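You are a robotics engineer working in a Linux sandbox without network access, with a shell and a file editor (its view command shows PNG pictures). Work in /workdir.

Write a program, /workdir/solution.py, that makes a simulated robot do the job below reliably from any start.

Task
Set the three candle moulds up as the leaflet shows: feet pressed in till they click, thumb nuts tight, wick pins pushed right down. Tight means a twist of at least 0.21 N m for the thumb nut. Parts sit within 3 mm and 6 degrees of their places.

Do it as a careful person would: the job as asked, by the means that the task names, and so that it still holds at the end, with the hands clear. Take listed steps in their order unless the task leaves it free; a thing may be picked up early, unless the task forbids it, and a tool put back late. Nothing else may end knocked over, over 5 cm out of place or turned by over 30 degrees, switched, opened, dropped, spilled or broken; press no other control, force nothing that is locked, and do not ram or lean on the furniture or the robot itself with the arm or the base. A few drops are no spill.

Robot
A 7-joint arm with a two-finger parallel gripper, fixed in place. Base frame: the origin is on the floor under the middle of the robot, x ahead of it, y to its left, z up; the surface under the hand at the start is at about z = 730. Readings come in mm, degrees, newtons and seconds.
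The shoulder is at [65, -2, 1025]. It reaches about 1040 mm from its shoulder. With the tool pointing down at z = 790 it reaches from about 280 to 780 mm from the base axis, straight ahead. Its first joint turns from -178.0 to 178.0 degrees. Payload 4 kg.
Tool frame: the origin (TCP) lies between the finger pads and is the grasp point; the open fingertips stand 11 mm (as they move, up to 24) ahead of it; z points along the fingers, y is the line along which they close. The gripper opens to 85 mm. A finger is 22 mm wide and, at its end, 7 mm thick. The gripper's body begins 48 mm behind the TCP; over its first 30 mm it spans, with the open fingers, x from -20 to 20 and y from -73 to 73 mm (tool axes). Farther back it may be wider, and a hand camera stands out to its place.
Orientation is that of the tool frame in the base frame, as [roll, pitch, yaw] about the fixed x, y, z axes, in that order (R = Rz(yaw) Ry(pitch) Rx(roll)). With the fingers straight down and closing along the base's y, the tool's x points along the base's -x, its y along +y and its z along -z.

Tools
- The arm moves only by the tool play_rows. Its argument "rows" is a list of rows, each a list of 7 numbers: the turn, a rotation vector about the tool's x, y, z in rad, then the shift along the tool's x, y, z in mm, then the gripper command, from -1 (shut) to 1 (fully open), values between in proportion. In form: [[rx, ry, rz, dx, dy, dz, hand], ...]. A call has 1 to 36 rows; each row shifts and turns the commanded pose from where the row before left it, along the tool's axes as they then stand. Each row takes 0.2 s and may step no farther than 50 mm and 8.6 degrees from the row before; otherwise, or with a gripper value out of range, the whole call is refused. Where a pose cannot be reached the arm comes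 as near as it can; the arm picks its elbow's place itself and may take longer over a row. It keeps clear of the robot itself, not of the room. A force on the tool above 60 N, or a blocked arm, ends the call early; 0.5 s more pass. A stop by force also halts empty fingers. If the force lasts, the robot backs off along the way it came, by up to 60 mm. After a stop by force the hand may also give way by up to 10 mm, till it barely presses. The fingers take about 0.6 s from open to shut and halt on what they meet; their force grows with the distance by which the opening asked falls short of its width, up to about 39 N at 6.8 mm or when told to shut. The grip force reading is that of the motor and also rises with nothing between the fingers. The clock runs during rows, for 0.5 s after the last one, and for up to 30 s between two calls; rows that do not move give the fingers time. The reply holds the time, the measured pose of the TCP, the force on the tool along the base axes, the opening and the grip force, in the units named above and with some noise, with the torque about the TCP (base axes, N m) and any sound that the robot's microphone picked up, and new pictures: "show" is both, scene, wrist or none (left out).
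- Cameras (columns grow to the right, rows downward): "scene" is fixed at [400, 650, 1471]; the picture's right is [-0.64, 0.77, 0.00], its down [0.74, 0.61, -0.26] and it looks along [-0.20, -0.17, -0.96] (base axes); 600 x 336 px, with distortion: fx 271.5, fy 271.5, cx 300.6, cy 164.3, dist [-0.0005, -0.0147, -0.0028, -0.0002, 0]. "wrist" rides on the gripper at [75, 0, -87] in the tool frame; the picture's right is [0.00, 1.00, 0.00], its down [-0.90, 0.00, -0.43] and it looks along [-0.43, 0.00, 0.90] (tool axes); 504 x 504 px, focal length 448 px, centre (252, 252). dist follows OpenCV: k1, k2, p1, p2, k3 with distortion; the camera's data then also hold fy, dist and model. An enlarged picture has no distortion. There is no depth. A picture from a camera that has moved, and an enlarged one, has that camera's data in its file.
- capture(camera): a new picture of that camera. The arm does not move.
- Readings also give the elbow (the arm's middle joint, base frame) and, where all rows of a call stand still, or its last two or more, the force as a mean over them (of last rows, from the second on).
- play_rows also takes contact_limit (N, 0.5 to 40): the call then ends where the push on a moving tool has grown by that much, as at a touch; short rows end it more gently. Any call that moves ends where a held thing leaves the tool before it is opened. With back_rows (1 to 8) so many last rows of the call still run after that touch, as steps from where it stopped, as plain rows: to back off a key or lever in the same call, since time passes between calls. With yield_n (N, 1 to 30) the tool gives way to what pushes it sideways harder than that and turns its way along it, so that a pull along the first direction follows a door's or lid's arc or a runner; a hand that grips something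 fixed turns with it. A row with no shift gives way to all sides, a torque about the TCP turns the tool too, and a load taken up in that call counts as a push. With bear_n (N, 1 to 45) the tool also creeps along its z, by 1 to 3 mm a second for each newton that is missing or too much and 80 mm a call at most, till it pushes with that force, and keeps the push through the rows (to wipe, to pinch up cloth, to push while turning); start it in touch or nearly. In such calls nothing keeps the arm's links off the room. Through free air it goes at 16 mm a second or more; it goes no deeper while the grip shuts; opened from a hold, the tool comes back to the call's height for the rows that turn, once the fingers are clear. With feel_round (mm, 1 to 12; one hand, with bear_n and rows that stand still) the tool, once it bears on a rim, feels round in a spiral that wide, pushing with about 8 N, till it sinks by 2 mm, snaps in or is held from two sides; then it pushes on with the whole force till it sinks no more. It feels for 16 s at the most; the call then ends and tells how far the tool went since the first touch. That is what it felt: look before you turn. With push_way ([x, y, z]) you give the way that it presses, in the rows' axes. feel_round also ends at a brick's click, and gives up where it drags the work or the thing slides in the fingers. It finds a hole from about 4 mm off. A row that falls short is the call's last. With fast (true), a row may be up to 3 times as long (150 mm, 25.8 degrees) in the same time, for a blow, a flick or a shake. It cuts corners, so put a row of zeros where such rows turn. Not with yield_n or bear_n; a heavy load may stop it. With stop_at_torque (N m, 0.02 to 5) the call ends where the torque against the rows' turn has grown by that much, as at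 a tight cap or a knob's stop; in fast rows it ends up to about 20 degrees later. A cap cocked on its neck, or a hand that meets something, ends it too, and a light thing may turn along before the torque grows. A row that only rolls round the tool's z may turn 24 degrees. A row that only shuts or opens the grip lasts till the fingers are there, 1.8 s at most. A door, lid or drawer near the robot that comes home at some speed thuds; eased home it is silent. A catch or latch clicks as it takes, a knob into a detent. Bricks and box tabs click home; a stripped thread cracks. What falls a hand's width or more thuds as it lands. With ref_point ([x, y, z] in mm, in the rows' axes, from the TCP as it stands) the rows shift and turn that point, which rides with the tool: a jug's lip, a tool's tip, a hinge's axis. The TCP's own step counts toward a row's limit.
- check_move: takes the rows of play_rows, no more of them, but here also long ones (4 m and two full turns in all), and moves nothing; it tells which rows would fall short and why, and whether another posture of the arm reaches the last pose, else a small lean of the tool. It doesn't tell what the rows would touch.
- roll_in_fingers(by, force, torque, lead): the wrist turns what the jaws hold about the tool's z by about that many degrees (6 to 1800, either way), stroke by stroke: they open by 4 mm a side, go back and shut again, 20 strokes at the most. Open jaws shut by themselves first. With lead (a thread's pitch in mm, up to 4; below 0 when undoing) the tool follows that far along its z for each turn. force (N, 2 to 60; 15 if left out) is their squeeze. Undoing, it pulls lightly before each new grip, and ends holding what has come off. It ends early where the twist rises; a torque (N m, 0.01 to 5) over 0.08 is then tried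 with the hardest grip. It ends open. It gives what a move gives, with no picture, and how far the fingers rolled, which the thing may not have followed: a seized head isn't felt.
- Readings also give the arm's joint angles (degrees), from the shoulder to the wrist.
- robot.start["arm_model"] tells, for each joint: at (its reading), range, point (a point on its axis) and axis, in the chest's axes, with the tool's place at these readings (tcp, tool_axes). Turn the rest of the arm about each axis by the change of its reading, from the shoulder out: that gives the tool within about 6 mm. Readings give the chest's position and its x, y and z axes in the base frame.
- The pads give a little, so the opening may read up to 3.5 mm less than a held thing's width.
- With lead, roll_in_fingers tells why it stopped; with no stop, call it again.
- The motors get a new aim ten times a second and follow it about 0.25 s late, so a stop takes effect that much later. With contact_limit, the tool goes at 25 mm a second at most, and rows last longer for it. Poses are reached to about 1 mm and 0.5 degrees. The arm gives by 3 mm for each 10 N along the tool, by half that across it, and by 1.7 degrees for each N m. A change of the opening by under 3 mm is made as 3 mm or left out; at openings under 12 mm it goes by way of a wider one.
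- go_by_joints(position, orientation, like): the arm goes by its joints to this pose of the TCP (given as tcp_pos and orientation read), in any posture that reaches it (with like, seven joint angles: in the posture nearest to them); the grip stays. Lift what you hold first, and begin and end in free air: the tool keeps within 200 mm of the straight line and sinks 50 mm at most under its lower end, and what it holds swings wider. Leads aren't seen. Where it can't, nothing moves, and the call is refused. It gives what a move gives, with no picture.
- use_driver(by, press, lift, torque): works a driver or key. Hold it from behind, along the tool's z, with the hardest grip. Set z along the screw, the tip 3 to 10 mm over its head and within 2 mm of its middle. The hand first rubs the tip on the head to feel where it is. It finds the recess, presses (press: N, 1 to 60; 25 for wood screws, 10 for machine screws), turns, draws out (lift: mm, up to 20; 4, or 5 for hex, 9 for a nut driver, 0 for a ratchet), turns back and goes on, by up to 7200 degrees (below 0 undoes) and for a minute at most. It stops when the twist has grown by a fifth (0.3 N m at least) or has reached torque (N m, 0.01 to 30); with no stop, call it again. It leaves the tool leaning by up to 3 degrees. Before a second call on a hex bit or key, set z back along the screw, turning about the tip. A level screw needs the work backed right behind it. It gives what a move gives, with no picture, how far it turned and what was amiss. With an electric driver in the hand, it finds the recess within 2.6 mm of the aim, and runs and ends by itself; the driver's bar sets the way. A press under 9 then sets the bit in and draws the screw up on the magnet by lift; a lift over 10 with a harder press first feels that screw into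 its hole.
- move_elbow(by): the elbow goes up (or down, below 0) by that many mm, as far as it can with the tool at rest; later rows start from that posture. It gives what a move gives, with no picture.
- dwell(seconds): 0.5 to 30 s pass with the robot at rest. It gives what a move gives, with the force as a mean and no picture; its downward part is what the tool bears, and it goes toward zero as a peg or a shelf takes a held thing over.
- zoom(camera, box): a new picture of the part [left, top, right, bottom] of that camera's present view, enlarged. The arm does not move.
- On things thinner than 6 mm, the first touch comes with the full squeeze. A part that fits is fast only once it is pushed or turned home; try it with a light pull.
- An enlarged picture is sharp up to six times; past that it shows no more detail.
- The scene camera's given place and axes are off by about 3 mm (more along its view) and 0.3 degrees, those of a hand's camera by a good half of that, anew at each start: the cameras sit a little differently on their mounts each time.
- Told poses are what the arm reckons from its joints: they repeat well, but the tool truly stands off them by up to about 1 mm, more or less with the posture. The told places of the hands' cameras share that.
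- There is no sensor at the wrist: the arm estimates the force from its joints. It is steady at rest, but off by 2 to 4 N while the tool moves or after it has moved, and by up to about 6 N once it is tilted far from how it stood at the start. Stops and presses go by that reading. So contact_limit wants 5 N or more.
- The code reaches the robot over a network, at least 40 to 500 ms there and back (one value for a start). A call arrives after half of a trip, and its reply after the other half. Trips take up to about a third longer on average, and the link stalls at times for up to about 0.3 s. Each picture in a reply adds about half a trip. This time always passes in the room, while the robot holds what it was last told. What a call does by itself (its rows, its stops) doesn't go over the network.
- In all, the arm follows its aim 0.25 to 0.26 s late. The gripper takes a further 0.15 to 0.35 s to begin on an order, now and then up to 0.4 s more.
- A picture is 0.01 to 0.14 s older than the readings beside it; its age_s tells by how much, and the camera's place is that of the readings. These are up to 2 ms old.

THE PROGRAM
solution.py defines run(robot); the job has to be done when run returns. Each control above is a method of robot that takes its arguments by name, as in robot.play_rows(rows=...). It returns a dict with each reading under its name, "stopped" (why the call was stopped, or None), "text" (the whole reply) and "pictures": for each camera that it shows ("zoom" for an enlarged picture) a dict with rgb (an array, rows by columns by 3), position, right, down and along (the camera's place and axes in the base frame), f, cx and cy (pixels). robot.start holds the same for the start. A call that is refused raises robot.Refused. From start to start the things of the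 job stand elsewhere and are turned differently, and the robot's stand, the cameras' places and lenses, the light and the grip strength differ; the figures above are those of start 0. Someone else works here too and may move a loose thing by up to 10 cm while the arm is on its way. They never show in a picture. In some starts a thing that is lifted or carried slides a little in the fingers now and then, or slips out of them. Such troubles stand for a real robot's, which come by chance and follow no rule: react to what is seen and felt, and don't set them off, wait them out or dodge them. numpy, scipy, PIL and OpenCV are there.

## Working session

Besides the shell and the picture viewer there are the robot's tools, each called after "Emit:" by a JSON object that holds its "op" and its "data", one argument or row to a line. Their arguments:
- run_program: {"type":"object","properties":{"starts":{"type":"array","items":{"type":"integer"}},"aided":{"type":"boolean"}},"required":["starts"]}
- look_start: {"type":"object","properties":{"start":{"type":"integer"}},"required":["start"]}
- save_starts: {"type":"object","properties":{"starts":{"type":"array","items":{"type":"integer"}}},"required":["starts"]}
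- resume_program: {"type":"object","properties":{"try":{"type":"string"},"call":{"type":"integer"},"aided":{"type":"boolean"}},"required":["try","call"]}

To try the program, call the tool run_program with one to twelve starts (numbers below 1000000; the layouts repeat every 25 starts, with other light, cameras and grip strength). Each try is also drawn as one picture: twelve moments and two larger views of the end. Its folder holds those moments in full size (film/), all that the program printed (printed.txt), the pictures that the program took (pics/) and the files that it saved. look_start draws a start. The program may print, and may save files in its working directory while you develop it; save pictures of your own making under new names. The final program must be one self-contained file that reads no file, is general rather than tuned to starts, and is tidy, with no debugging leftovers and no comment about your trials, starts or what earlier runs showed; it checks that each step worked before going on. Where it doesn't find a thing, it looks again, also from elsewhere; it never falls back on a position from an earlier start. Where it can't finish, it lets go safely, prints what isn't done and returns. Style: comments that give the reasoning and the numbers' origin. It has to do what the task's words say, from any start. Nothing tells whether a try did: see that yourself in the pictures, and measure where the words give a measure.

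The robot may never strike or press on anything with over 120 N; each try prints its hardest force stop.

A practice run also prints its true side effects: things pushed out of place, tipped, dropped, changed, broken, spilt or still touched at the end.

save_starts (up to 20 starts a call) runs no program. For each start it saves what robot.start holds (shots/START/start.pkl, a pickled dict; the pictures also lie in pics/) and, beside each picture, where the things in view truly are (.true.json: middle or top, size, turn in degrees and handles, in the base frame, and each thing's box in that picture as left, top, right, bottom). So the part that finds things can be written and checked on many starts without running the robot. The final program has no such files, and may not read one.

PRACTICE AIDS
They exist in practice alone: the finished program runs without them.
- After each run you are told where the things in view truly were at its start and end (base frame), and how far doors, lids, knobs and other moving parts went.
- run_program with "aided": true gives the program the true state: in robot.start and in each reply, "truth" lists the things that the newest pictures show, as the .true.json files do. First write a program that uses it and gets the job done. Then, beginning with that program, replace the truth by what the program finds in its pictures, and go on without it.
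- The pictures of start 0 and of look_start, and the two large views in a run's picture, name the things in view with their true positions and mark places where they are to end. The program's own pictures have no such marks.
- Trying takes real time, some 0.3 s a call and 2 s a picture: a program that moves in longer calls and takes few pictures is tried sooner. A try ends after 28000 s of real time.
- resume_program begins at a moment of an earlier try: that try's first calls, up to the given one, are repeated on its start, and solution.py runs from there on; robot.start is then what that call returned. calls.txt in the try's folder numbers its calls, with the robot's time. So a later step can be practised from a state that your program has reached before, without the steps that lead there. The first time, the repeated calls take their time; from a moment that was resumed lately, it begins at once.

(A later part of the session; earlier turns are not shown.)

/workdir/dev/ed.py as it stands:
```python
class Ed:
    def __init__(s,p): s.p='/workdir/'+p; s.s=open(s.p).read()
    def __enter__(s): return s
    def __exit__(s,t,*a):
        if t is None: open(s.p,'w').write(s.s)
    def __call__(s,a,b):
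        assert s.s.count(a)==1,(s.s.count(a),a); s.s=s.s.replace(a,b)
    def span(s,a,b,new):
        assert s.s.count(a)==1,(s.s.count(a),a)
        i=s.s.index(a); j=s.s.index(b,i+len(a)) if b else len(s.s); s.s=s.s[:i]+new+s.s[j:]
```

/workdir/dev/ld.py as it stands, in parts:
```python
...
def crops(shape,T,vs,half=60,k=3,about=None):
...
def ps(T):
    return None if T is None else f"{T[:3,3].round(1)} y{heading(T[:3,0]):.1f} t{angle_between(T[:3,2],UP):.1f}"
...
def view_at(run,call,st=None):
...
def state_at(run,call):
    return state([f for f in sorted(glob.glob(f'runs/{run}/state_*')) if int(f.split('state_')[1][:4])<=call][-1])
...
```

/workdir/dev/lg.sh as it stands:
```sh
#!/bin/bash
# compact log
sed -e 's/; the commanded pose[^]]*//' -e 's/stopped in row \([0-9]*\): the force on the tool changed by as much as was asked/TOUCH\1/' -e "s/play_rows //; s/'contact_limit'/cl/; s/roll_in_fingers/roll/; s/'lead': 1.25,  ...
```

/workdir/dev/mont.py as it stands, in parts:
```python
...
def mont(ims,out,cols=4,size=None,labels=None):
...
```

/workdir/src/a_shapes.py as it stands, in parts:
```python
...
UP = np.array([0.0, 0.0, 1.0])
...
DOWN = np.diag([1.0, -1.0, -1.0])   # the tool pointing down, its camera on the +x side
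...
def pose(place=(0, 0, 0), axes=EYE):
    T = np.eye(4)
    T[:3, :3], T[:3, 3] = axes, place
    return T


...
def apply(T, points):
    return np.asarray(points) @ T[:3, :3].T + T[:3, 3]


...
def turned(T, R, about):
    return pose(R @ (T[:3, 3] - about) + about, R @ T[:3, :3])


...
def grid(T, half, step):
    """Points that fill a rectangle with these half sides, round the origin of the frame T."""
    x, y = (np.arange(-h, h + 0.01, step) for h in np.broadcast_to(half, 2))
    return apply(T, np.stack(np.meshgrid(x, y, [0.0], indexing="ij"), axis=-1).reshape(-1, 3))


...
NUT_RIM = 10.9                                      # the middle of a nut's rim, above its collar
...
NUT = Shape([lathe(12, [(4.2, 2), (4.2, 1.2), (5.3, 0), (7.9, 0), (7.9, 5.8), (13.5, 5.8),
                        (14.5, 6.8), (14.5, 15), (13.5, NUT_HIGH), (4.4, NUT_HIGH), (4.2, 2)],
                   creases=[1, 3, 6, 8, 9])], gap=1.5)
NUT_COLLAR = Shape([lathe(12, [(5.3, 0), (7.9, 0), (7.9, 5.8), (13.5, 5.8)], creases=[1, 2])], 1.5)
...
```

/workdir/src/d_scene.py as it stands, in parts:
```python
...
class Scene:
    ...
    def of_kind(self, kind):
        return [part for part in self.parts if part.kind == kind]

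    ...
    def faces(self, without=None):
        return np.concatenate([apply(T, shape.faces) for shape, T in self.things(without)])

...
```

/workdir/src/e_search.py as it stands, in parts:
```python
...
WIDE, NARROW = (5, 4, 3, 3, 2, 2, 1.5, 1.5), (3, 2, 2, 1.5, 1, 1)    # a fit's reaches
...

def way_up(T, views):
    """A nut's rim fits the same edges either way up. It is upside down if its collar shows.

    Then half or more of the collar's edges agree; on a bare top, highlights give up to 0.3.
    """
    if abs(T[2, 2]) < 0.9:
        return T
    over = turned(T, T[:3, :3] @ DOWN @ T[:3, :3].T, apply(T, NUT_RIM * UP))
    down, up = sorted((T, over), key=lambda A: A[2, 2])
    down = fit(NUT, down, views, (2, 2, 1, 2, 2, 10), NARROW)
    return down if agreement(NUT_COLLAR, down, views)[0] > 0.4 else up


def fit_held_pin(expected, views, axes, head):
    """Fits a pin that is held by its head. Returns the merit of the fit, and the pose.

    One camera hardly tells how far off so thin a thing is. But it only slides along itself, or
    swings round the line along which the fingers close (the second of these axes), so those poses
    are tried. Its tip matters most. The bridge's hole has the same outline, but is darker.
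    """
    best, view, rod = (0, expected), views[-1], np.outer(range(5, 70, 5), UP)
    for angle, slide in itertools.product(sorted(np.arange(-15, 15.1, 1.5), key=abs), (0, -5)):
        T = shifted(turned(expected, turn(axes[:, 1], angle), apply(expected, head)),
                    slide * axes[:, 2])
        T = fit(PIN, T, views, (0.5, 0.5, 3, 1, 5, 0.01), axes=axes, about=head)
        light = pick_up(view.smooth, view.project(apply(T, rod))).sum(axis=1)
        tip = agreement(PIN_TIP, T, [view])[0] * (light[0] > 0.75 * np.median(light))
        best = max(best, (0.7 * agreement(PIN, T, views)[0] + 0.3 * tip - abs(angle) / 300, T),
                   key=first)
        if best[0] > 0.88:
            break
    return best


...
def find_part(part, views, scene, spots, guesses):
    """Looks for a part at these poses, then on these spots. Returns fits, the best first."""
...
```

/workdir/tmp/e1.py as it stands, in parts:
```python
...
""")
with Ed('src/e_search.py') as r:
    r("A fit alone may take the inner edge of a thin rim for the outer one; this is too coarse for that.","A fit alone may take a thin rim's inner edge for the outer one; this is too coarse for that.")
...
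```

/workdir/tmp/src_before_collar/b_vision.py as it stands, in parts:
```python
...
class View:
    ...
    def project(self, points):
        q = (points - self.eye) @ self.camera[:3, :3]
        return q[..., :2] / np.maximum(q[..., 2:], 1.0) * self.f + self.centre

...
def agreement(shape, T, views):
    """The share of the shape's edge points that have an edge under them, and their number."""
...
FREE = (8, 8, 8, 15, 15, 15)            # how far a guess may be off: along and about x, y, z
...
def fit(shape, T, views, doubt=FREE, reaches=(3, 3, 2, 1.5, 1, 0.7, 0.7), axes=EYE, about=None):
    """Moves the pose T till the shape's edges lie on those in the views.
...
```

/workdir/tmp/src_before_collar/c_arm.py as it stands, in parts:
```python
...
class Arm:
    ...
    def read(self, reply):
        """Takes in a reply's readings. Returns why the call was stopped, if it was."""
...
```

Emit:
{"op": "resume_program", "data": {
  "try": "061_start509",
  "call": 471,
  "aided": true
}}

```text
start 509: the program ran to its end; ended at 2253 s after 414 calls; force stops 0; side effects: none; picture: runs/062_start509/film.png
truly, at the start (base frame, mm): square mould tube middle [568.0, 227.0, 779.0], turned -36.0 degrees; wick pin middle [554.0, 430.0, 799.0], turned -90.0 degrees; round mould tube middle [305.0, 35.0, 753.0], turned 0.0 degrees; wick pin middle [554.0, 371.0, 799.0], turned -90.0 degrees; six-sided mould tube middle [437.0, 182.0, 779.0], turned 18.0 degrees; wick pin middle [554.0, 309.0, 799.0], turned -90.0 degrees; wick bridge middle [348.0, 370.0, 746.0], turned -90.0 degrees; square mould foot middle [442.0, 559.0, 753.0], turned -114.0 degrees; round mould foot middle [447.0, 642.0, 753.0], turned -8.0 degrees; six-sided mould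 foot middle [274.0, 419.0, 753.0], turned 99.0 degrees; thumb nut middle [253.0, 523.0, 747.0], turned 4.0 degrees; thumb nut middle [279.0, 324.0, 747.0], turned 11.0 degrees; mould base plate middle [450.0, 370.0, 809.0], turned -90.0 degrees; candle mould board middle [420.0, 370.0, 754.0], turned -90.0 degrees
truly, at the end (base frame, mm): square mould tube middle [450.0, 445.0, 808.0], turned 90.0 degrees; wick pin middle [554.0, 429.0, 799.0], turned -90.0 degrees; round mould tube middle [450.0, 369.0, 808.0], turned -172.0 degrees; wick pin middle [554.0, 371.0, 799.0], turned -90.0 degrees; six-sided mould tube middle [450.0, 294.0, 808.0], turned 30.0 degrees; wick pin middle [554.0, 309.0, 799.0], turned -90.0 degrees; wick bridge middle [449.0, 370.0, 855.0], turned -90.0 degrees; square mould foot middle [450.0, 445.0, 765.0], turned 90.0 degrees; round mould foot middle [450.0, 370.0, 765.0], turned 26.0 degrees; six-sided mould foot middle [450.0, 295.0, 765.0], turned 30.0 degrees; thumb nut middle [450.0, 246.0, 870.0], turned 147.0 degrees; thumb nut middle [399.0, 380.0, 754.0], turned 121.0 degrees; mould base plate middle [450.0, 370.0, 809.0], turned -90.0 degrees; candle mould board middle [420.0, 370.0, 754.0], turned -90.0 degrees; candle mould leaflet middle [733.0, 375.0, 863.0], turned -91.0 degrees
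Trouble: there is no room to take the thumb nut.
Trouble: there is no room to take the thumb nut.
Trouble: there is no room to take the thumb nut.
Trouble: there is no room to take the thumb nut.
Trouble: there is no room to take the thumb nut.
Trouble: there is no room to take the thumb nut.
Trouble: the thumb nut is not to be seen.
Trouble: there is no room to take the thumb nut.
Trouble: there is no room to take the thumb nut.
Trouble: there is no room to take the thumb nut.
Not done. Still left: 1 thumb nut to fit, 3 wick pins to fit, the thumb nuts to tighten.
```

```bash
cd /workdir && dev/lg.sh 062_start509 200 | head -70
```

```text
 471 0 == thumb nut None real 461s
 487 1179 find thumb nut 8 [(0.58, [481, 447, 764], 95), (0.48, [393, 378, 754], 89), (0.41, [422, 293, 863], 69), (0.39, [394, 378, 751], 24)] 6s 
 491 1192 find thumb nut 2 [(0.49, [547, 390, 750], 81), (0.49, [547, 390, 750], 81), (0.44, [568, 338, 761], 101), (0.42, [566, 381, 756], 92)] 4s [v1, v2]
 495 1204 find thumb nut 2 [(0.39, [700, 119, 744], 88), (0.36, [661, 112, 741], 43), (0.35, [658, 111, 741], 87), (0.34, [689, 122, 738], 0)] 2s [v3, v4]
 499 1215 find thumb nut 2 [(0.53, [579, 843, 745], 64), (0.5, [586, 837, 744], 65), (0.39, [587, 838, 739], 65), (0.38, [553, 765, 746], 67)] 3s [v5, v6]
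 503 1228 find thumb nut 2 [(0.48, [428, 296, 841], 87), (0.4, [428, 296, 846], 87), (0.31, [449, 217, 753], 88), (0.27, [462, 218, 753], 65)] 4s [v7, v8]
 503 1228 !! TROUBLE Cornered(there is no room to take the thumb nut) choose:1736 < take:1745 < install:1934 < finish:2079 < attend_to:2063
 508 1248 find thumb nut 2 [(0.53, [578, 842, 745], 67), (0.4, [593, 722, 746], 87), (0.36, [590, 723, 744], 92), (0.34, [712, 899, 745], 88)] 3s [v9, v10]
 508 1248 !! TROUBLE Cornered(there is no room to take the thumb nut) choose:1736 < take:1745 < install:1934 < finish:2079 < attend_to:2063
 513 1262 find thumb nut 2 [(0.51, [578, 842, 745], 67), (0.45, [713, 730, 745], 94), (0.37, [717, 739, 741], 45), (0.35, [717, 739, 740], 18)] 3s [v11, v12]
 529 1295 find thumb nut 8 [(0.51, [460, 295, 846], 100), (0.48, [393, 378, 755], 91), (0.44, [465, 288, 876], 98), (0.38, [393, 378, 752], 27)] 5s 
 533 1308 find thumb nut 2 [(0.48, [578, 842, 745], 68), (0.39, [587, 828, 745], 108), (0.36, [587, 829, 745], 105), (0.34, [586, 842, 737], 65)] 4s [v13, v14]
 537 1322 find thumb nut 2 [(0.38, [700, 121, 744], 91), (0.36, [686, 100, 741], 24), (0.34, [686, 100, 741], 25), (0.33, [666, 119, 738], 0)] 3s [v15, v16]
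 537 1322 !! TROUBLE Cornered(there is no room to take the thumb nut) choose:1736 < take:1745 < install:1934 < finish:2079 < attend_to:2063
 554 1360 find thumb nut 8 [(0.51, [482, 445, 772], 94), (0.5, [394, 378, 755], 88), (0.5, [473, 434, 859], 67), (0.42, [394, 378, 752], 25)] 6s 
 558 1375 find thumb nut 2 [(0.35, [658, 112, 744], 89), (0.33, [663, 103, 741], 45), (0.31, [665, 101, 741], 43), (0.31, [686, 90, 744], 88)] 2s [v17, v18]
 562 1386 find thumb nut 2 [(0.35, [574, 815, 744], 91), (0.31, [579, 843, 743], 65), (0.31, [595, 843, 738], 70), (0.3, [519, 801, 744], 90)] 4s [v19, v20]
 566 1397 find thumb nut 2 [(0.49, [691, 714, 746], 95), (0.44, [738, 778, 749], 115), (0.42, [688, 714, 745], 82), (0.41, [670, 717, 745], 90)] 3s [v21, v22]
 570 1410 find thumb nut 2 [(0.44, [469, 225, 760], 81), (0.23, [429, 293, 880], 96), (0.23, [449, 247, 870], 3), (0.23, [449, 247, 870], 3)] 4s [v23, v24]
 570 1410 !! TROUBLE Cornered(there is no room to take the thumb nut) choose:1736 < take:1745 < install:1934 < finish:2079 < attend_to:2063
 575 1428 find thumb nut 2 [(0.5, [690, 714, 747], 97), (0.46, [789, 784, 741], 44), (0.46, [789, 784, 741], 44), (0.4, [789, 799, 740], 121)] 3s [v25, v26]
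 591 1460 find thumb nut 8 [(0.52, [682, 712, 748], 105), (0.47, [462, 295, 854], 98), (0.4, [567, 318, 761], 94), (0.39, [394, 374, 753], 93)] 5s 
 595 1473 find thumb nut 2 [(0.48, [558, 283, 749], 63), (0.42, [559, 354, 747], 0), (0.41, [569, 328, 755], 102), (0.41, [569, 328, 755], 102)] 4s [v27, v28]
 599 1486 find thumb nut 2 [(0.67, [690, 714, 747], 99), (0.47, [581, 843, 742], 65), (0.41, [594, 853, 748], 113), (0.38, [592, 845, 742], 70)] 3s [v29, v30]
 603 1500 find thumb nut 2 [(0.37, [700, 119, 744], 87), (0.31, [660, 101, 744], 94), (0.31, [660, 101, 744], 94), (0.3, [677, 88, 744], 90)] 2s [v31, v32]
 603 1500 !! TROUBLE Cornered(there is no room to take the thumb nut) choose:1736 < take:1745 < install:1934 < finish:2079 < attend_to:2063
 608 1515 find thumb nut 2 [(0.45, [689, 714, 747], 99), (0.44, [789, 783, 741], 45), (0.42, [825, 724, 741], 45), (0.38, [832, 725, 738], 23)] 3s [v33, v34]
 624 1548 find thumb nut 8 [(0.51, [481, 448, 763], 94), (0.48, [708, 719, 741], 111), (0.45, [394, 378, 754], 89), (0.43, [656, 113, 744], 90)] 6s 
 628 1561 find thumb nut 2 [(0.43, [684, 715, 741], 79), (0.38, [692, 715, 740], 101), (0.32, [668, 717, 745], 91), (0.32, [683, 769, 745], 88)] 4s [v35, v36]
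 632 1574 find thumb nut 2 [(0.33, [659, 114, 745], 92), (0.33, [665, 115, 744], 51), (0.32, [659, 104, 744], 95), (0.31, [660, 115, 741], 46)] 2s [v37, v38]
 636 1585 find thumb nut 2 [(0.36, [573, 815, 744], 90), (0.33, [586, 837, 745], 86), (0.33, [610, 835, 750], 67), (0.29, [555, 811, 742], 13)] 4s [v39, v40]
 640 1598 find thumb nut 2 [(0.33, [434, 296, 853], 103), (0.32, [462, 215, 747], 0), (0.31, [474, 232, 771], 90), (0.31, [474, 232, 771], 90)] 4s [v41, v42]
 644 1609 find thumb nut 2 [(0.47, [471, 224, 765], 82), (0.3, [472, 224, 757], 70), (0.24, [429, 293, 878], 94), (0.23, [472, 224, 756], 69)] 4s [v43, v44]
 644 1609 == thumb nut [471. 215.7 763.6] y179.7 t81.6 real 750s
 644 1609 grasp (0.0, -112.5, 0.0, 6.0, 0.0) staged lean 31
 647 1630 gate thumb nut -0.04 moved [ 0. -0.9 -0. ] tilt 87.2 v45
 651 1641 find thumb nut 2 [(0.41, [563, 292, 750], 44), (0.4, [569, 326, 747], 0), (0.38, [566, 329, 747], 180), (0.38, [566, 329, 747], 180)] 6s [v46, v47]
 667 1677 find thumb nut 8 [(0.41, [466, 290, 877], 98), (0.36, [444, 370, 851], 14), (0.34, [559, 320, 784], 82), (0.34, [559, 320, 784], 82)] 5s 
 671 1690 find thumb nut 2 [(0.34, [468, 355, 769], 75), (0.28, [436, 294, 859], 83), (0.26, [431, 297, 877], 97), (0.25, [471, 271, 769], 95)] 4s [v48, v49]
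 675 1702 find thumb nut 2 [(0.35, [591, 831, 742], 114), (0.33, [520, 775, 744], 91), (0.31, [555, 773, 741], 71), (0.3, [610, 837, 748], 69)] 3s [v50, v51]
 679 1716 find thumb nut 2 [(0.43, [660, 104, 744], 95), (0.43, [660, 104, 744], 95), (0.38, [666, 115, 742], 50), (0.37, [700, 120, 744], 87)] 2s [v52, v53]
 683 1727 find thumb nut 2 [(0.46, [667, 713, 749], 106), (0.46, [736, 783, 750], 115), (0.43, [736, 782, 750], 115), (0.42, [682, 713, 746], 78)] 3s [v54, v55]
 683 1727 !! TROUBLE Cornered(there is no room to take the thumb nut) choose:1736 < take:1745 < install:1934 < finish:2079 < attend_to:2063
 700 1766 find thumb nut 8 [(0.55, [481, 447, 762], 94), (0.4, [556, 290, 747], 0), (0.39, [568, 400, 753], 92), (0.39, [568, 400, 753], 92)] 5s 
 704 1779 find thumb nut 2 [(0.37, [568, 336, 758], 91), (0.37, [568, 336, 758], 91), (0.36, [569, 395, 757], 94), (0.35, [545, 369, 759], 88)] 3s [v56, v57]
 708 1791 find thumb nut 2 [(0.37, [675, 97, 738], 0), (0.32, [666, 117, 740], 18), (0.32, [666, 117, 740], 18), (0.32, [661, 114, 741], 45)] 3s [v58, v59]
 724 1823 find thumb nut 8 [(0.47, [393, 377, 755], 91), (0.46, [465, 293, 876], 98), (0.36, [558, 818, 738], 0), (0.34, [396, 381, 750], 44)] 5s 
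 728 1837 find thumb nut 2 [(0.39, [474, 354, 764], 71), (0.36, [481, 290, 795], 97), (0.25, [475, 339, 765], 0), (0.25, [436, 294, 858], 84)] 4s [v60, v61]
 732 1849 find thumb nut 2 [(0.42, [585, 836, 746], 68), (0.34, [559, 818, 745], 89), (0.32, [522, 865, 745], 90), (0.31, [591, 852, 745], 64)] 3s [v62, v63]
 736 1862 find thumb nut 2 [(0.44, [567, 390, 757], 89), (0.44, [567, 390, 757], 89), (0.39, [568, 326, 754], 92), (0.39, [568, 326, 754], 92)] 4s [v64, v65]
 740 1874 find thumb nut 2 [(0.36, [661, 113, 741], 45), (0.35, [659, 105, 744], 92), (0.35, [659, 105, 744], 92), (0.29, [694, 110, 738], 0)] 2s [v66, v67]
 744 1883 find thumb nut 2 [(0.42, [555, 285, 755], 71), (0.42, [555, 285, 755], 71), (0.37, [552, 290, 747], 0), (0.37, [551, 290, 747], 0)] 4s [v68, v69]
 744 1883 !! TROUBLE Trouble(the thumb nut is not to be seen) find_again:1670 < finish:2078 < attend_to:2063
 761 1918 find thumb nut 8 [(0.58, [481, 443, 762], 94), (0.5, [705, 719, 742], 109), (0.42, [477, 438, 851], 66), (0.41, [469, 437, 870], 58)] 6s 
 765 1930 find thumb nut 2 [(0.55, [692, 713, 743], 68), (0.41, [690, 716, 739], 102), (0.38, [693, 716, 745], 90), (0.34, [737, 742, 746], 93)] 3s [v70, v71]
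 769 1939 find thumb nut 2 [(0.53, [580, 842, 744], 65), (0.37, [593, 821, 748], 115), (0.37, [583, 861, 747], 114), (0.35, [574, 815, 744], 90)] 4s [v72, v73]
 773 1953 find thumb nut 2 [(0.53, [428, 296, 841], 87), (0.29, [450, 215, 753], 91), (0.29, [450, 215, 753], 91), (0.26, [449, 247, 870], 2)] 4s [v74, v75]
 777 1965 find thumb nut 2 [(0.36, [663, 104, 741], 43), (0.36, [663, 104, 741], 43), (0.34, [701, 107, 744], 86), (0.33, [668, 123, 738], 0)] 2s [v76, v77]
 781 1974 find thumb nut 2 [(0.52, [473, 224, 761], 81), (0.29, [449, 247, 870], 1), (0.29, [449, 247, 870], 1), (0.27, [449, 247, 870], 1)] 4s [v78, v79]
 781 1974 !! TROUBLE Cornered(there is no room to take the thumb nut) choose:1736 < take:1745 < install:1934 < finish:2079 < attend_to:2063
 786 1992 find thumb nut 2 [(0.49, [791, 780, 741], 46), (0.48, [693, 710, 749], 66), (0.43, [828, 854, 744], 51), (0.42, [830, 855, 742], 48)] 3s [v80, v81]
 802 2024 find thumb nut 8 [(0.48, [393, 377, 755], 91), (0.42, [465, 288, 876], 98), (0.37, [559, 323, 782], 82), (0.35, [463, 370, 862], 94)] 5s 
 806 2038 find thumb nut 2 [(0.46, [478, 329, 761], 78), (0.36, [476, 324, 767], 77), (0.34, [473, 353, 764], 72), (0.34, [480, 326, 778], 98)] 4s [v82, v83]
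 810 2050 find thumb nut 2 [(0.52, [792, 778, 741], 46), (0.35, [518, 812, 745], 92), (0.35, [587, 829, 742], 108), (0.33, [555, 812, 740], 17)] 3s [v84, v85]
 814 2064 find thumb nut 2 [(0.37, [665, 115, 745], 55), (0.31, [661, 115, 741], 43), (0.31, [661, 115, 741], 43), (0.28, [677, 88, 743], 88)] 2s [v86, v87]
 814 2064 !! TROUBLE Cornered(there is no room to take the thumb nut) choose:1736 < take:1745 < install:1934 < finish:2079 < attend_to:2063
 831 2101 find thumb nut 8 [(0.5, [481, 446, 760], 94), (0.45, [394, 378, 754], 89), (0.41, [394, 379, 751], 24), (0.38, [394, 378, 751], 24)] 6s 
 835 2113 find thumb nut 2 [(0.58, [576, 846, 742], 64), (0.57, [577, 843, 746], 65), (0.38, [585, 856, 752], 115), (0.37, [573, 815, 744], 89)] 3s [v88, v89]
 839 2127 find thumb nut 2 [(0.36, [702, 107, 744], 88), (0.36, [698, 98, 744], 91), (0.34, [662, 117, 741], 45), (0.31, [658, 111, 745], 88)] 2s [v90, v91]
 843 2138 find thumb nut 2 [(0.6, [695, 711, 747], 71), (0.42, [736, 783, 748], 114), (0.4, [676, 717, 744], 89), (0.39, [669, 717, 745], 91)] 3s [v92, v93]
```

```bash
cd /workdir && cat src/a_shapes.py | sed -n 95,260p
```

```text
def levelled(T, z):
    return pose([*T[:2, 3], z], turn(2, heading(T[:3, 0])))


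def grid(T, half, step):
    """Points that fill a rectangle with these half sides, round the origin of the frame T."""
    x, y = (np.arange(-h, h + 0.01, step) for h in np.broadcast_to(half, 2))
    return apply(T, np.stack(np.meshgrid(x, y, [0.0], indexing="ij"), axis=-1).reshape(-1, 3))


# ------------------------------------------------------------------------------------------------
# Shapes. All sizes were measured in enlarged pictures of the parts, to about 0.2 mm. A shape's
# origin is the middle of its underside, as it stands in the finished set.
# ------------------------------------------------------------------------------------------------

TABLE_Z = 730.0
BOARD_THICK = 9.0
BOARD_Z = TABLE_Z + BOARD_THICK
BOARD_HALF = np.array([290.0, 170.0])
PLATE_HALF = np.array([137.0, 39.8])
PLATE_THICK = 12.0
SEAT_HIGH = 6.0
FLANGE_HIGH = 17.0
FOOT_HIGH = 28.0
TUBE_LONG = 80.0
POST_X = 124.0
POST_TOP = 140.3
BRIDGE_THICK = 14.0
BRIDGE_Z = PLATE_THICK + FLANGE_HIGH + TUBE_LONG    # the bridge lies on the tubes
NUT_HIGH = 16.0
NUT_RIM = 10.9                                      # the middle of a nut's rim, above its collar
THREAD_LEAD = 1.25                                  # the posts are M8
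THREAD_RUN = 7.4                                    # a nut's way to the bridge, by counting turns
PIN_ROD = 100.0
PIN_LONG = 121.0
HOLDER_HIGH = 40.0
HOLDER_PLACE = (0, 134, BOARD_THICK)                # the pins' holder is fixed to the board
HOLDER_HOLES = (-60, 0, 60)
ROUND = 32                                          # sides that stand for a circle

# For each mould: its sides, half its flange's width, and its seat's place along the plate.
MOULDS = {"square": (4, 24.5, -75.0), "round": (ROUND, 27.0, 0.0), "six-sided": (6, 26.5, 75.0)}


def lathe(sides, profile, creases=(), ribs=(), x=0.0, stretch=(1, 1)):
    """Faces and edges of a many-sided body with this profile of (half width, height) pairs.

    The rings listed in creases, and the corners along the stretches listed in ribs, always show
    in a picture. Other edges have too little contrast, and count only where they form an outline.
    """
    a = 2 * np.pi * (np.arange(sides) + (0.5 if sides % 4 == 0 else 0)) / sides
    ring = np.c_[np.cos(a), np.sin(a)] / np.cos(np.pi / sides) * stretch
    V = np.array([np.c_[ring * r + [x, 0], np.full(sides, z)] for r, z in profile])
    W = np.roll(V, -1, axis=1)
    faces = np.stack([V[:-1], W[:-1], W[1:], V[1:]], axis=2)
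    N = unit(np.cross(faces[:, :, 2] - faces[:, :, 0], faces[:, :, 3] - faces[:, :, 1]))
    edges = [(V[i, k], W[i, k], N[i - 1, k], N[i, k], i in creases)
             for i in range(1, len(profile) - 1) for k in range(sides)]
    edges += [(V[i, k], V[i + 1, k], N[i, k - 1], N[i, k], i in ribs and sides <= 6)
              for i in range(len(profile) - 1) for k in range(sides)]
    return faces.reshape(-1, 4, 3), [e for e in edges if e[2] @ e[3] < 0.9999]


def block(half, high, **marks):
    return lathe(4, [(0, 0), (1, 0), (1, high), (0, high)], stretch=half, **marks)


def hole(radius, x, z, side):
    """The mouth of a hole in a face at height z that looks up (side 1) or down (side -1)."""
    profile = [(radius + 0.1, z), (radius, z), (radius, z - 0.1 * side)][::side]
    return lathe(16, profile, creases=[1], x=x)


def face_points(face, gap):
    a, b, c, d = face
    u = np.linspace(0, 1, 2 + int(max(np.linalg.norm([b - a, c - d], axis=1)) / gap))[:, None, None]
    v = np.linspace(0, 1, 2 + int(np.linalg.norm(d - a) / gap))[:, None]
    return ((a + u * (b - a)) * (1 - v) + (d + u * (c - d)) * v).reshape(-1, 3)


def thinned(points, cell):
    """One point for each cube of this size: the one farthest out from the points' middle."""
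    points = points[np.argsort(-np.linalg.norm(points - points.mean(axis=0), axis=1))]
    return points[np.unique(np.round(points / cell), axis=0, return_index=True)[1]]


class Shape:
    """Faces that hide things, points along the edges, and a cloud of points on the surface."""

    def __init__(self, pieces, gap=2.0):
        self.pieces = pieces
        self.faces = np.concatenate([faces for faces, _ in pieces])
        a, b, n1, n2, crease = map(np.array, zip(*[e for _, edges in pieces for e in edges]))
        counts = np.maximum(1, np.round(np.linalg.norm(b - a, axis=1) / gap)).astype(int)
        i = np.repeat(np.arange(len(a)), counts)
        t = np.concatenate([(np.arange(n) + 0.5) / n for n in counts])
        self.points = a[i] + t[:, None] * (b - a)[i]
        self.tangents, self.crease = unit(b - a)[i], crease[i]
        self.normals = n1[i], n2[i]
        corners = self.faces.reshape(-1, 3)
        self.low, self.high = corners.min(axis=0), corners.max(axis=0)
        self.middle = (self.low + self.high) / 2
        self.radius = np.linalg.norm(corners - self.middle, axis=1).max()
        self.cloud = thinned(np.concatenate([face_points(face, 3) for face in self.faces]), 4)


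def joined(members):
    """One shape made of several, each given with its pose."""
    return Shape([(apply(T, faces), [(*apply(T, [a, b]), T[:3, :3] @ n1, T[:3, :3] @ n2, crease)
                                     for a, b, n1, n2, crease in edges])
                  for shape, T in members for faces, edges in shape.pieces], gap=2.5)


def foot_shape(sides, r):
    spigot = r - 6.5
    return Shape([lathe(sides, [(0, 0), (r - 0.8, 0), (r, 0.8), (r, FLANGE_HIGH),
                                (spigot, FLANGE_HIGH), (spigot, 23.9), (spigot - 2.5, FOOT_HIGH),
                                (12, FOOT_HIGH), (2.55, 16.6), (2.55, 0), (3, 0)],
                        creases=[3, 4, 6, 7, 8, 9], ribs=[2])])


def tube_shape(sides, r):
    outer, inner = r - 3, r - 6
    return Shape([lathe(sides, [(inner, 1), (inner, 0), (outer, 0), (outer, TUBE_LONG),
                                (inner, TUBE_LONG), (inner, 1)], creases=[1, 2, 3, 4], ribs=[2])])


def plate_shape():
    """The base plate with its three seats and two posts."""
    z, top = PLATE_THICK, PLATE_THICK + SEAT_HIGH
    seats = [lathe(sides, [(r + 4, z), (r + 3.6, z), (r + 3.6, top), (r + 3.1, top),
                           (r + 0.6, top - 2.3), (r + 0.6, z), (r, z)], creases=[1, 5], x=x)
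             for sides, r, x in MOULDS.values()]
    posts = [lathe(16, [(3.85, z), (3.85, POST_TOP - 0.9), (3, POST_TOP), (0, POST_TOP)],
                   creases=[2], x=x) for x in (-POST_X, POST_X)]
    return Shape(seats + posts + [block(PLATE_HALF, z - 0.5)], gap=3)


def bridge_shape():
    holes = [(4.25, -POST_X), (4.25, POST_X)] + [(2.1, x) for _, _, x in MOULDS.values()]
    return Shape([block((137.5, 12), BRIDGE_THICK, creases=[1, 2])]
                 + [hole(r, x, z, side) for r, x in holes
                    for z, side in ((BRIDGE_THICK, 1), (0, -1))], gap=3)


PLATE = plate_shape()
BRIDGE = bridge_shape()
BOARD = Shape([block(BOARD_HALF, BOARD_THICK)], gap=8)
HOLDER = Shape([block((85, 15), HOLDER_HIGH)], gap=3)
NUT = Shape([lathe(12, [(4.2, 2), (4.2, 1.2), (5.3, 0), (7.9, 0), (7.9, 5.8), (13.5, 5.8),
                        (14.5, 6.8), (14.5, 15), (13.5, NUT_HIGH), (4.4, NUT_HIGH), (4.2, 2)],
                   creases=[1, 3, 6, 8, 9])], gap=1.5)
NUT_COLLAR = Shape([lathe(12, [(5.3, 0), (7.9, 0), (7.9, 5.8), (13.5, 5.8)], creases=[1, 2])], 1.5)
PIN_HEAD = Shape([lathe(24, [(2, PIN_ROD), (5.8, PIN_ROD), (7.4, 101), (7.4, 116.5), (5, PIN_LONG),
                             (0, PIN_LONG)], creases=[4])])
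PIN_TIP = Shape([lathe(24, [(0, 0), (0.5, 0), (2, 5), (2, 5.1)])], gap=1)
PIN = Shape(PIN_HEAD.pieces + [lathe(24, [(0, 0), (0.5, 0), (2, 5), (2, PIN_ROD)])])
```

```bash
cd /workdir && cat src/b_vision.py
```

```text
# ------------------------------------------------------------------------------------------------
# Fitting a shape to pictures
# ------------------------------------------------------------------------------------------------

class View:
    """A picture, its camera's pose, and the faces (fingers, other parts) that hide things in it."""

    def __init__(self, picture, hand=np.zeros((0, 4, 3))):
        self.rgb = picture["rgb"]
        self.f = picture["f"]
        self.centre = np.array([picture["cx"], picture["cy"]]) - 0.5    # counted in pixel middles
        u, _, vt = np.linalg.svd(np.c_[picture["right"], picture["down"], picture["along"]])
        self.told = self.camera = pose(picture["position"], u @ vt)
        self.hand = self.cover = hand
        self.smooth = cv2.GaussianBlur(self.rgb.astype(np.float32), (0, 0), 0.8)
        self.fields, self.shade = {}, None      # kept for directions() and shade()

    @property
    def eye(self):
        return self.camera[:3, 3]

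    def project(self, points):
        q = (points - self.eye) @ self.camera[:3, :3]
        return q[..., :2] / np.maximum(q[..., 2:], 1.0) * self.f + self.centre

    def contains(self, pixels, border=3):
        size = np.array(self.rgb.shape[1::-1])
        return ((pixels >= border) & (pixels <= size - 1 - border)).all(axis=-1)

    def scale(self, point):
        """Pixels per mm at this point."""
        return self.f / max((point - self.eye) @ self.camera[:3, 2], 1.0)

    @cached_property
    def clear(self):
        """1 where the picture shows the room, 0 where it shows the fingers."""
        mask = np.ones(self.rgb.shape[:2], np.float32)
        for face in self.project(self.hand):
            cv2.fillConvexPoly(mask, np.round(face).astype(np.int32), 0)
        return cv2.erode(mask, np.ones((7, 7)))

    def directions(self, point):
        """The edges' direction as (cos, sin) of twice its angle, spread over 2 mm at this point."""
        blur = max(2, round(2 * min(self.scale(point), 4)))
        if blur not in self.fields:
            image = np.sqrt(self.smooth) * 16       # evens out contrast between light and shade
            gx, gy = (cv2.Sobel(image, -1, *d, scale=1 / 8) for d in ((1, 0), (0, 1)))
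            weight = self.clear / ((gx * gx + gy * gy).sum(axis=2) + 5.0 ** 2)  # grain is below 5
            field = np.dstack([(gx * gx - gy * gy).sum(axis=2), 2 * (gx * gy).sum(axis=2)])
            self.fields[blur] = cv2.GaussianBlur(field * weight[..., None], (0, 0), blur) * blur / 2
        return self.fields[blur]

    @cached_property
    def tint(self):
        """Red and blue against green, as logarithms. The exposure doesn't change this."""
        light = np.log(self.smooth + 6)
        return light[..., [0, 2]] - light[..., [1]]

    def sees(self, points):
        """Which of these points lie in the picture, and not behind the fingers."""
        return pick_up(self.clear, self.project(points)) > 0


def sample(image, pixels):
    """The image's values at a 2D array of pixel places; zero outside it."""
    return cv2.remap(image, pixels.astype(np.float32), None, cv2.INTER_LINEAR)


def pick_up(image, pixels):
    """The image's values at a list of pixel places, however long; zero outside it."""
    x, y = np.round(np.clip(pixels, -1, image.shape[1::-1])).astype(int).T
    return np.pad(image, [(0, 1), (0, 1)] + [(0, 0)] * (image.ndim - 2))[y, x]


def hidden(points, eye, faces):
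    """Which points lie at least half a millimetre behind one of these convex faces."""
    faces = (faces - eye).astype(np.float32)
    normals = np.cross(faces[:, 2] - faces[:, 0], faces[:, 3] - faces[:, 1])
    depths = (normals * faces[:, 0]).sum(axis=1)
    front = depths < 0
    if not front.any() or not len(points):
        return np.zeros(len(points), bool)
    faces, rays = faces[front], (points - eye).astype(np.float32)
    rays *= 1 - 0.5 / np.linalg.norm(rays, axis=1, keepdims=True)
    behind = rays @ normals[front].T < depths[front]
    for k in range(4):
        behind &= rays @ np.cross(faces[:, k], faces[:, (k + 1) % 4]).T <= 0
    return behind.any(axis=1)


def outline(shape, T, view, clip=True):
    """The edge points that the view should show: their indices, pixels, and normals in it."""
    eye = apply(inverse(T), view.eye)
    a, b = (((eye - shape.points) * n).sum(axis=1) > 0 for n in shape.normals)
    i = np.flatnonzero(np.where(shape.crease, a | b, a != b))
    if clip:
        i = i[view.contains(view.project(apply(T, shape.points[i])))]
        i = i[~hidden(apply(T, shape.points[i]), view.eye, view.cover)]
    i = i[~hidden(shape.points[i], eye, shape.faces)]
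    pixels = view.project(apply(T, shape.points[i]))
    along = view.project(apply(T, shape.points[i] + 0.1 * shape.tangents[i])) - pixels
    # Edges that run toward the camera crowd into a few pixels and would count many times over.
    keep = np.linalg.norm(along, axis=1) > 0.025 * view.scale(apply(T, shape.middle))
    return i[keep], pixels[keep], unit(along[keep])[:, ::-1] * [1, -1]


def edge_offsets(view, pixels, normals, reach):
    """For each pixel, how far along its normal a clear edge lies; nan where there is none."""
    steps = np.arange(-reach - 2, reach + 3)
    line = pixels[:, None] + steps[None, :, None] * normals[:, None]
    aside = normals[:, None, ::-1] * [1.5, -1.5]
    left, middle, right = (sample(view.smooth, line + k * aside) for k in (-1, 0, 1))
    profile = (left + middle + right) / 3
    slope = np.linalg.norm(profile[:, 2:] - profile[:, :-2], axis=2) / 2
    slant = np.linalg.norm(right - left, axis=2)[:, 2:-2] / 3
    before, here, after = slope[:, :-2], slope[:, 1:-1], slope[:, 2:]
    # An edge is a peak of the slope above the grain, and runs within 30 degrees of the model's.
    peak = (here >= before) & (here > after) & (here > 2.0) & (slant < 0.6 * here + 0.5)
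    merit = peak * np.minimum(here, 7.0) * np.exp(-1.5 * (steps[2:-2] / reach) ** 2)
    rows, best = np.arange(len(pixels)), merit.argmax(axis=1)
    before, here, after = before[rows, best], here[rows, best], after[rows, best]
    between = 0.5 * (before - after) / np.minimum(before - 2 * here + after, -1e-6)
    return np.where(merit[rows, best] > 0, steps[best + 2] + between, np.nan)


def edge_equations(shape, T, view, reach, about):
    """Each matched edge point's miss in mm, and how a small shift and turn would close it.

    Returns the rows, the misses, their weights, and how many points the view should show.
    """
    i, pixels, normals = outline(shape, T, view)
    if not len(i):
        return np.zeros((0, 6)), np.zeros(0), np.zeros(0), 0
    scale = view.scale(apply(T, shape.middle))
    reach = max(2, round(reach * scale))
    offsets = edge_offsets(view, pixels, normals, reach)
    ok = np.isfinite(offsets)
    points, normals = apply(T, shape.points[i[ok]]), normals[ok]
    across = np.c_[normals, -((pixels[ok] - view.centre) * normals).sum(axis=1) / view.f]
    across = across @ view.camera[:3, :3].T
    scales = view.f / ((points - view.eye) @ view.camera[:3, 2])
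    # A point is good to about 0.7 px, but its neighbours share part of its error.
    weights = 1 / ((1.5 / scales) ** 2 + 0.3 ** 2) / (1 + (offsets[ok] / (0.35 * reach)) ** 2)
    rows = np.c_[across, np.cross(points - about, across)]
    return rows, offsets[ok] / scales, weights, len(i)


def agreement(shape, T, views):
    """The share of the shape's edge points that have an edge under them, and their number."""
    hits = count = 0
    for view in views:
        _, pixels, normals = outline(shape, T, view)
        if len(pixels):
            slack = max(1.0, 0.4 * view.scale(apply(T, shape.middle)))
            hits += (abs(edge_offsets(view, pixels, normals, int(slack) + 1)) < slack).sum()
            count += len(pixels)
    return hits / max(count, 1), count


FREE = (8, 8, 8, 15, 15, 15)            # how far a guess may be off: along and about x, y, z
FLAT = (8, 8, 0.01, 0.01, 0.01, 15)     # the same for a thing that stands on a known surface


def fit(shape, T, views, doubt=FREE, reaches=(3, 3, 2, 1.5, 1, 0.7, 0.7), axes=EYE, about=None):
    """Moves the pose T till the shape's edges lie on those in the views.

    doubt is given in these axes, for turns about this point of the shape. reaches is how far
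    from the model, in mm, each round looks for edges.
    """
    about = shape.middle if about is None else about
    frame = np.kron(np.eye(2), axes)
    prior = frame @ np.diag(1 / np.r_[doubt[:3], np.radians(doubt[3:])] ** 2) @ frame.T
    moved = np.zeros(6)
    for reach in reaches:
        pivot = apply(T, about)
        found = [edge_equations(shape, T, view, reach, pivot)[:3] for view in views]
        rows, misses, weights = map(np.concatenate, zip(*found))
        step = np.linalg.solve(rows.T @ (rows * weights[:, None]) + prior,
                               rows.T @ (weights * misses) - prior @ moved)
        moved += step
        T = shifted(turned(T, cv2.Rodrigues(step[3:])[0], pivot), step[:3])
    return T


def refit(shape, T, views, others, enough, doubt, **options):
    """Fits from the guess T, and if less than enough of the edges agree, from those of others().

    Returns the share that agrees, and the pose. Another fit has to be clearly better, and gains
    nothing by moving edges out of sight.
    """
    T = fit(shape, T, views, doubt, **options)
    best, count = agreement(shape, T, views)
    needed = best + 0.04
    for guess in others() if best < enough else []:
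        guess = fit(shape, guess, views, doubt, **options)
        share, shown = agreement(shape, guess, views)
        if share * min(shown / max(count, 1), 1) > needed:
            best, T, needed = share, guess, share * min(shown / max(count, 1), 1)
    return best, T
```

```bash
cd /workdir && cat dev/mont.py && cat > tmp/r1.py <<'E'
exec(open('dev/ld.py').read())
run='061_start509'
sc,st=state_at(run,280)
part=sc.of_kind('nut')[0]
print([ps(p.T) for p in sc.of_kind('nut')])
vs=[view_at(run,c,st) for c in (278,280)]
for v in vs: v.cover=np.r_[v.hand,sc.faces(part)]
t=time.time()
F=find_part(part,vs,sc,grid(pose([393,378,750]),50,4),[])
print(time.time()-t)
for m,T in F[:8]: print(round(m,2),ps(T),apply(T,NUT.middle),agreement(NUT,T,vs))
T=F[0][1]
ims=crops(NUT,T,vs,half=30,k=10)
raw=[cv2.getRectSubPix(cv2.resize(v.rgb,None,fx=10,fy=10,interpolation=cv2.INTER_CUBIC),(600,600),tuple(map(float,v.project(apply(T,NUT.middle))*10))) for v in vs]
mont([Image.fromarray(i) for i in ims+raw],'tmp/a.png',2,600)
E
python tmp/r1.py
```

```text
import sys,pickle,numpy as np
from PIL import Image,ImageDraw
def mont(ims,out,cols=4,size=None,labels=None):
    ims=[Image.fromarray(i) if isinstance(i,np.ndarray) else i for i in ims]
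    if size: ims=[i.resize((size,int(size*i.height/i.width)),Image.LANCZOS) for i in ims]
    w=max(i.width for i in ims);h=max(i.height for i in ims)
    W=Image.new('RGB',(w*min(cols,len(ims)),h*((len(ims)+cols-1)//cols)))
    d=ImageDraw.Draw(W)
    for k,i in enumerate(ims):
        W.paste(i,((k%cols)*w,(k//cols)*h))
        if labels: d.text(((k%cols)*w+3,(k//cols)*h+3),str(labels[k]),fill=(255,0,255))
    W.save(out)
if __name__=='__main__':
    L=pickle.load(open(sys.argv[1],'rb'))
    idx=eval(sys.argv[2]) if len(sys.argv)>2 else range(len(L))
    mont([L[i]['pic']['rgb'] for i in idx],'tmp/a.png',int(sys.argv[3]) if len(sys.argv)>3 else 4,int(sys.argv[4]) if len(sys.argv)>4 else None,[f"{i} {L[i]['tag']}" for i in idx])
['[277.9 324.9 739. ] y5.7 t0.0', '[251.8 523.7 739. ] y3.6 t0.0']
3.8602986335754395
0.54 [386.5 374.3 754.9] y120.1 t87.9 [393.45 378.3  755.22] (np.float64(0.5743944636678201), 289)
0.54 [386.5 374.3 754.9] y120.1 t87.9 [393.45 378.3  755.22] (np.float64(0.5743944636678201), 289)
0.39 [391.6 375.1 741.5] y106.0 t24.2 [393.96 377.34 748.8 ] (np.float64(0.4185303514376997), 313)
0.39 [391.6 375.1 741.5] y106.0 t24.2 [393.96 377.34 748.8 ] (np.float64(0.4185303514376997), 313)
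0.34 [400.  378.1 746. ] y-21.5 t25.5 [396.77 379.46 753.2 ] (np.float64(0.3633440514469453), 311)
0.32 [389.8 375.2 745.5] y-13.9 t32.7 [393.39 377.62 752.22] (np.float64(0.34415584415584416), 308)
0.32 [389.3 375.9 744.8] y144.6 t36.3 [393.59 377.88 751.28] (np.float64(0.3377049180327869), 305)
0.32 [389.3 375.9 744.8] y144.6 t36.3 [393.59 377.88 751.28] (np.float64(0.3377049180327869), 305)
```

View /workdir/tmp/a.png

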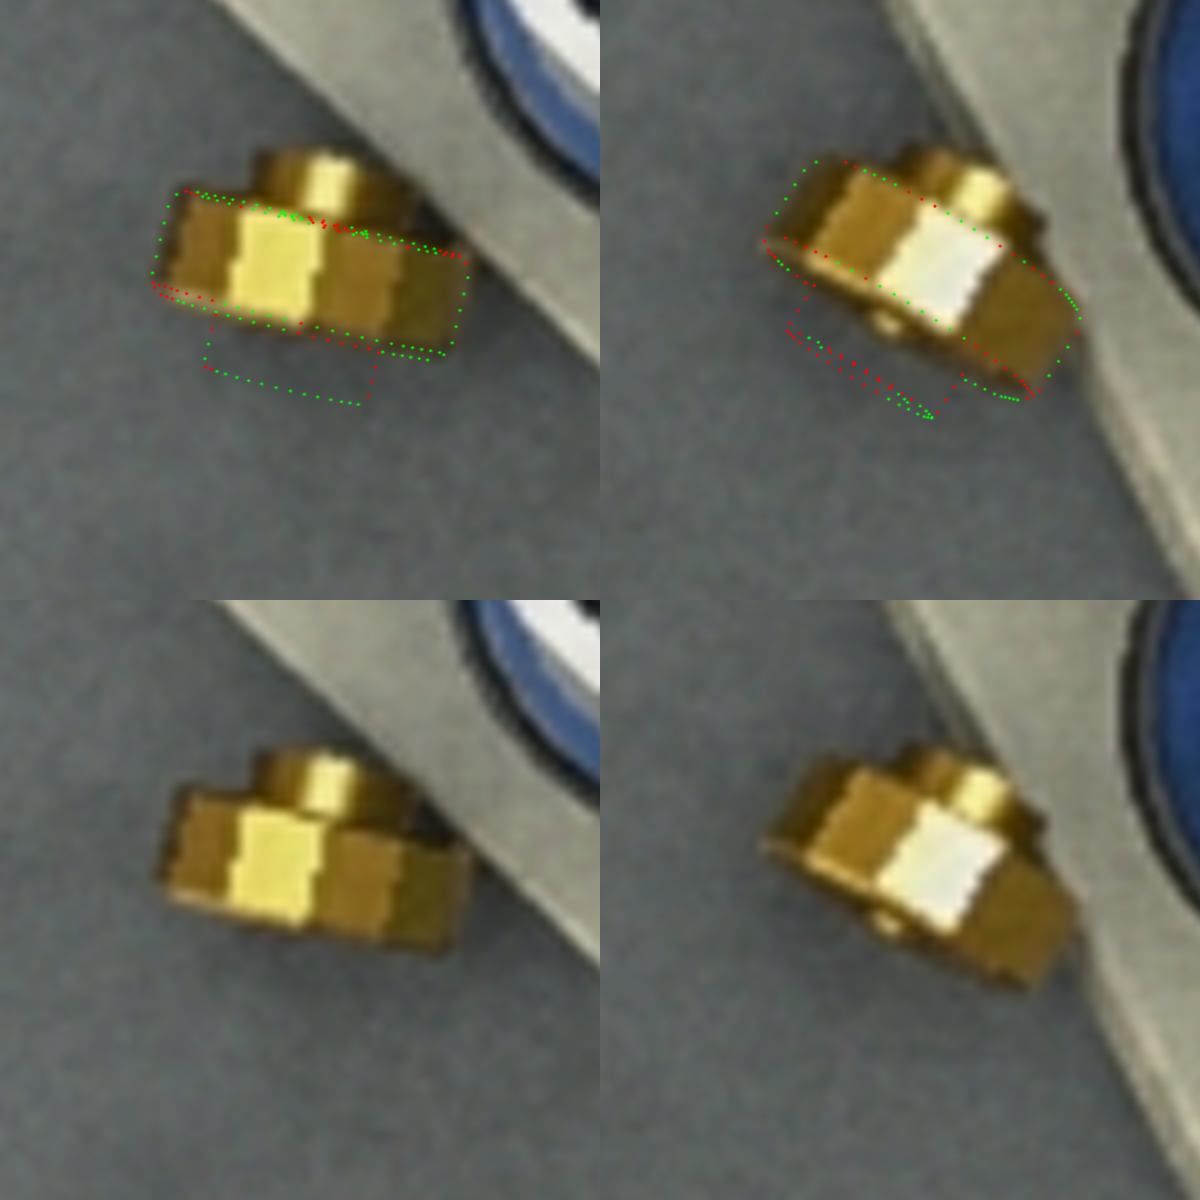

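```bash
cd /workdir && python - <<'E'
import sys; sys.path.insert(0,'dev')
from ed import Ed
with Ed('src/e_search.py') as r:
    r.span('def way_up(T, views):','def fit_held_pin','''def way_up(T, views):
    """A nut's rim fits the same edges either way round, so its collar has to decide.

    One that lies flat is upside down if half or more of the collar's edges agree; on a bare top,
    highlights give up to 0.3.
    """
    over = turned(T, T[:3, :3] @ DOWN @ T[:3, :3].T, apply(T, NUT_RIM * UP))
    if abs(T[2, 2]) < 0.9:
        return max((T, fit(NUT, over, views, (2, 2, 1, 3, 3, 5), NARROW)),
                   key=lambda A: agreement(NUT, A, views)[0])
    down, up = sorted((T, over), key=lambda A: A[2, 2])
    down = fit(NUT, down, views, (2, 2, 1, 2, 2, 10), NARROW)
    return down if agreement(NUT_COLLAR, down, views)[0] > 0.4 else up


''')
E
python tmp/r1.py
```

```text
['[277.9 324.9 739. ] y5.7 t0.0', '[251.8 523.7 739. ] y3.6 t0.0']
4.154197931289673
0.54 [386.5 374.3 754.9] y120.1 t87.9 [393.45 378.3  755.22] (np.float64(0.5743944636678201), 289)
0.54 [386.5 374.3 754.9] y120.1 t87.9 [393.45 378.3  755.22] (np.float64(0.5743944636678201), 289)
0.39 [391.6 375.1 741.5] y106.0 t24.2 [393.96 377.34 748.8 ] (np.float64(0.4185303514376997), 313)
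0.39 [391.6 375.1 741.5] y106.0 t24.2 [393.96 377.34 748.8 ] (np.float64(0.4185303514376997), 313)
0.34 [400.  378.1 746. ] y-21.5 t25.5 [396.77 379.46 753.2 ] (np.float64(0.3633440514469453), 311)
0.32 [389.8 375.2 745.5] y-13.9 t32.7 [393.39 377.62 752.22] (np.float64(0.34415584415584416), 308)
0.32 [419.1 419.2 874.3] y-90.6 t86.3 [427.03 419.14 874.86] (np.float64(0.44375), 320)
0.32 [389.3 375.9 744.8] y144.6 t36.3 [393.59 377.88 751.28] (np.float64(0.3377049180327869), 305)
```

```bash
cd /workdir && cat >> tmp/r1.py <<'E'
over = turned(T, T[:3, :3] @ DOWN @ T[:3, :3].T, apply(T, NUT_RIM * UP))
print(DOWN, ps(over), agreement(NUT,over,vs), agreement(NUT_COLLAR,over,vs), agreement(NUT_COLLAR,T,vs))
A=fit(NUT, over, vs, (2, 2, 1, 3, 3, 5), NARROW); print(ps(A), agreement(NUT,A,vs), agreement(NUT_COLLAR,A,vs))
B=fit(NUT, over, vs, FREE, NARROW); print(ps(B), agreement(NUT,B,vs), agreement(NUT_COLLAR,B,vs))
mont([Image.fromarray(i) for i in crops(NUT,A,vs,half=30,k=10)+crops(NUT,B,vs,half=30,k=10)],'tmp/a.png',2,600)
E
python tmp/r1.py | tail -6
```

```text
0.32 [389.3 375.9 744.8] y144.6 t36.3 [393.59 377.88 751.28] (np.float64(0.3377049180327869), 305)
[[ 1.  0.  0.]
 [ 0. -1.  0.]
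 [ 0.  0. -1.]] [405.4 385.2 755.7] y120.1 t92.1 (np.float64(0.46366782006920415), 289) (np.float64(0.3829787234042553), 94) (np.float64(0.5212765957446809), 94)
[406.  385.4 755.4] y119.8 t91.4 (np.float64(0.5340909090909091), 264) (np.float64(0.4146341463414634), 82)
[406.2 385.3 754.4] y119.6 t91.4 (np.float64(0.5340909090909091), 264) (np.float64(0.4230769230769231), 78)
```

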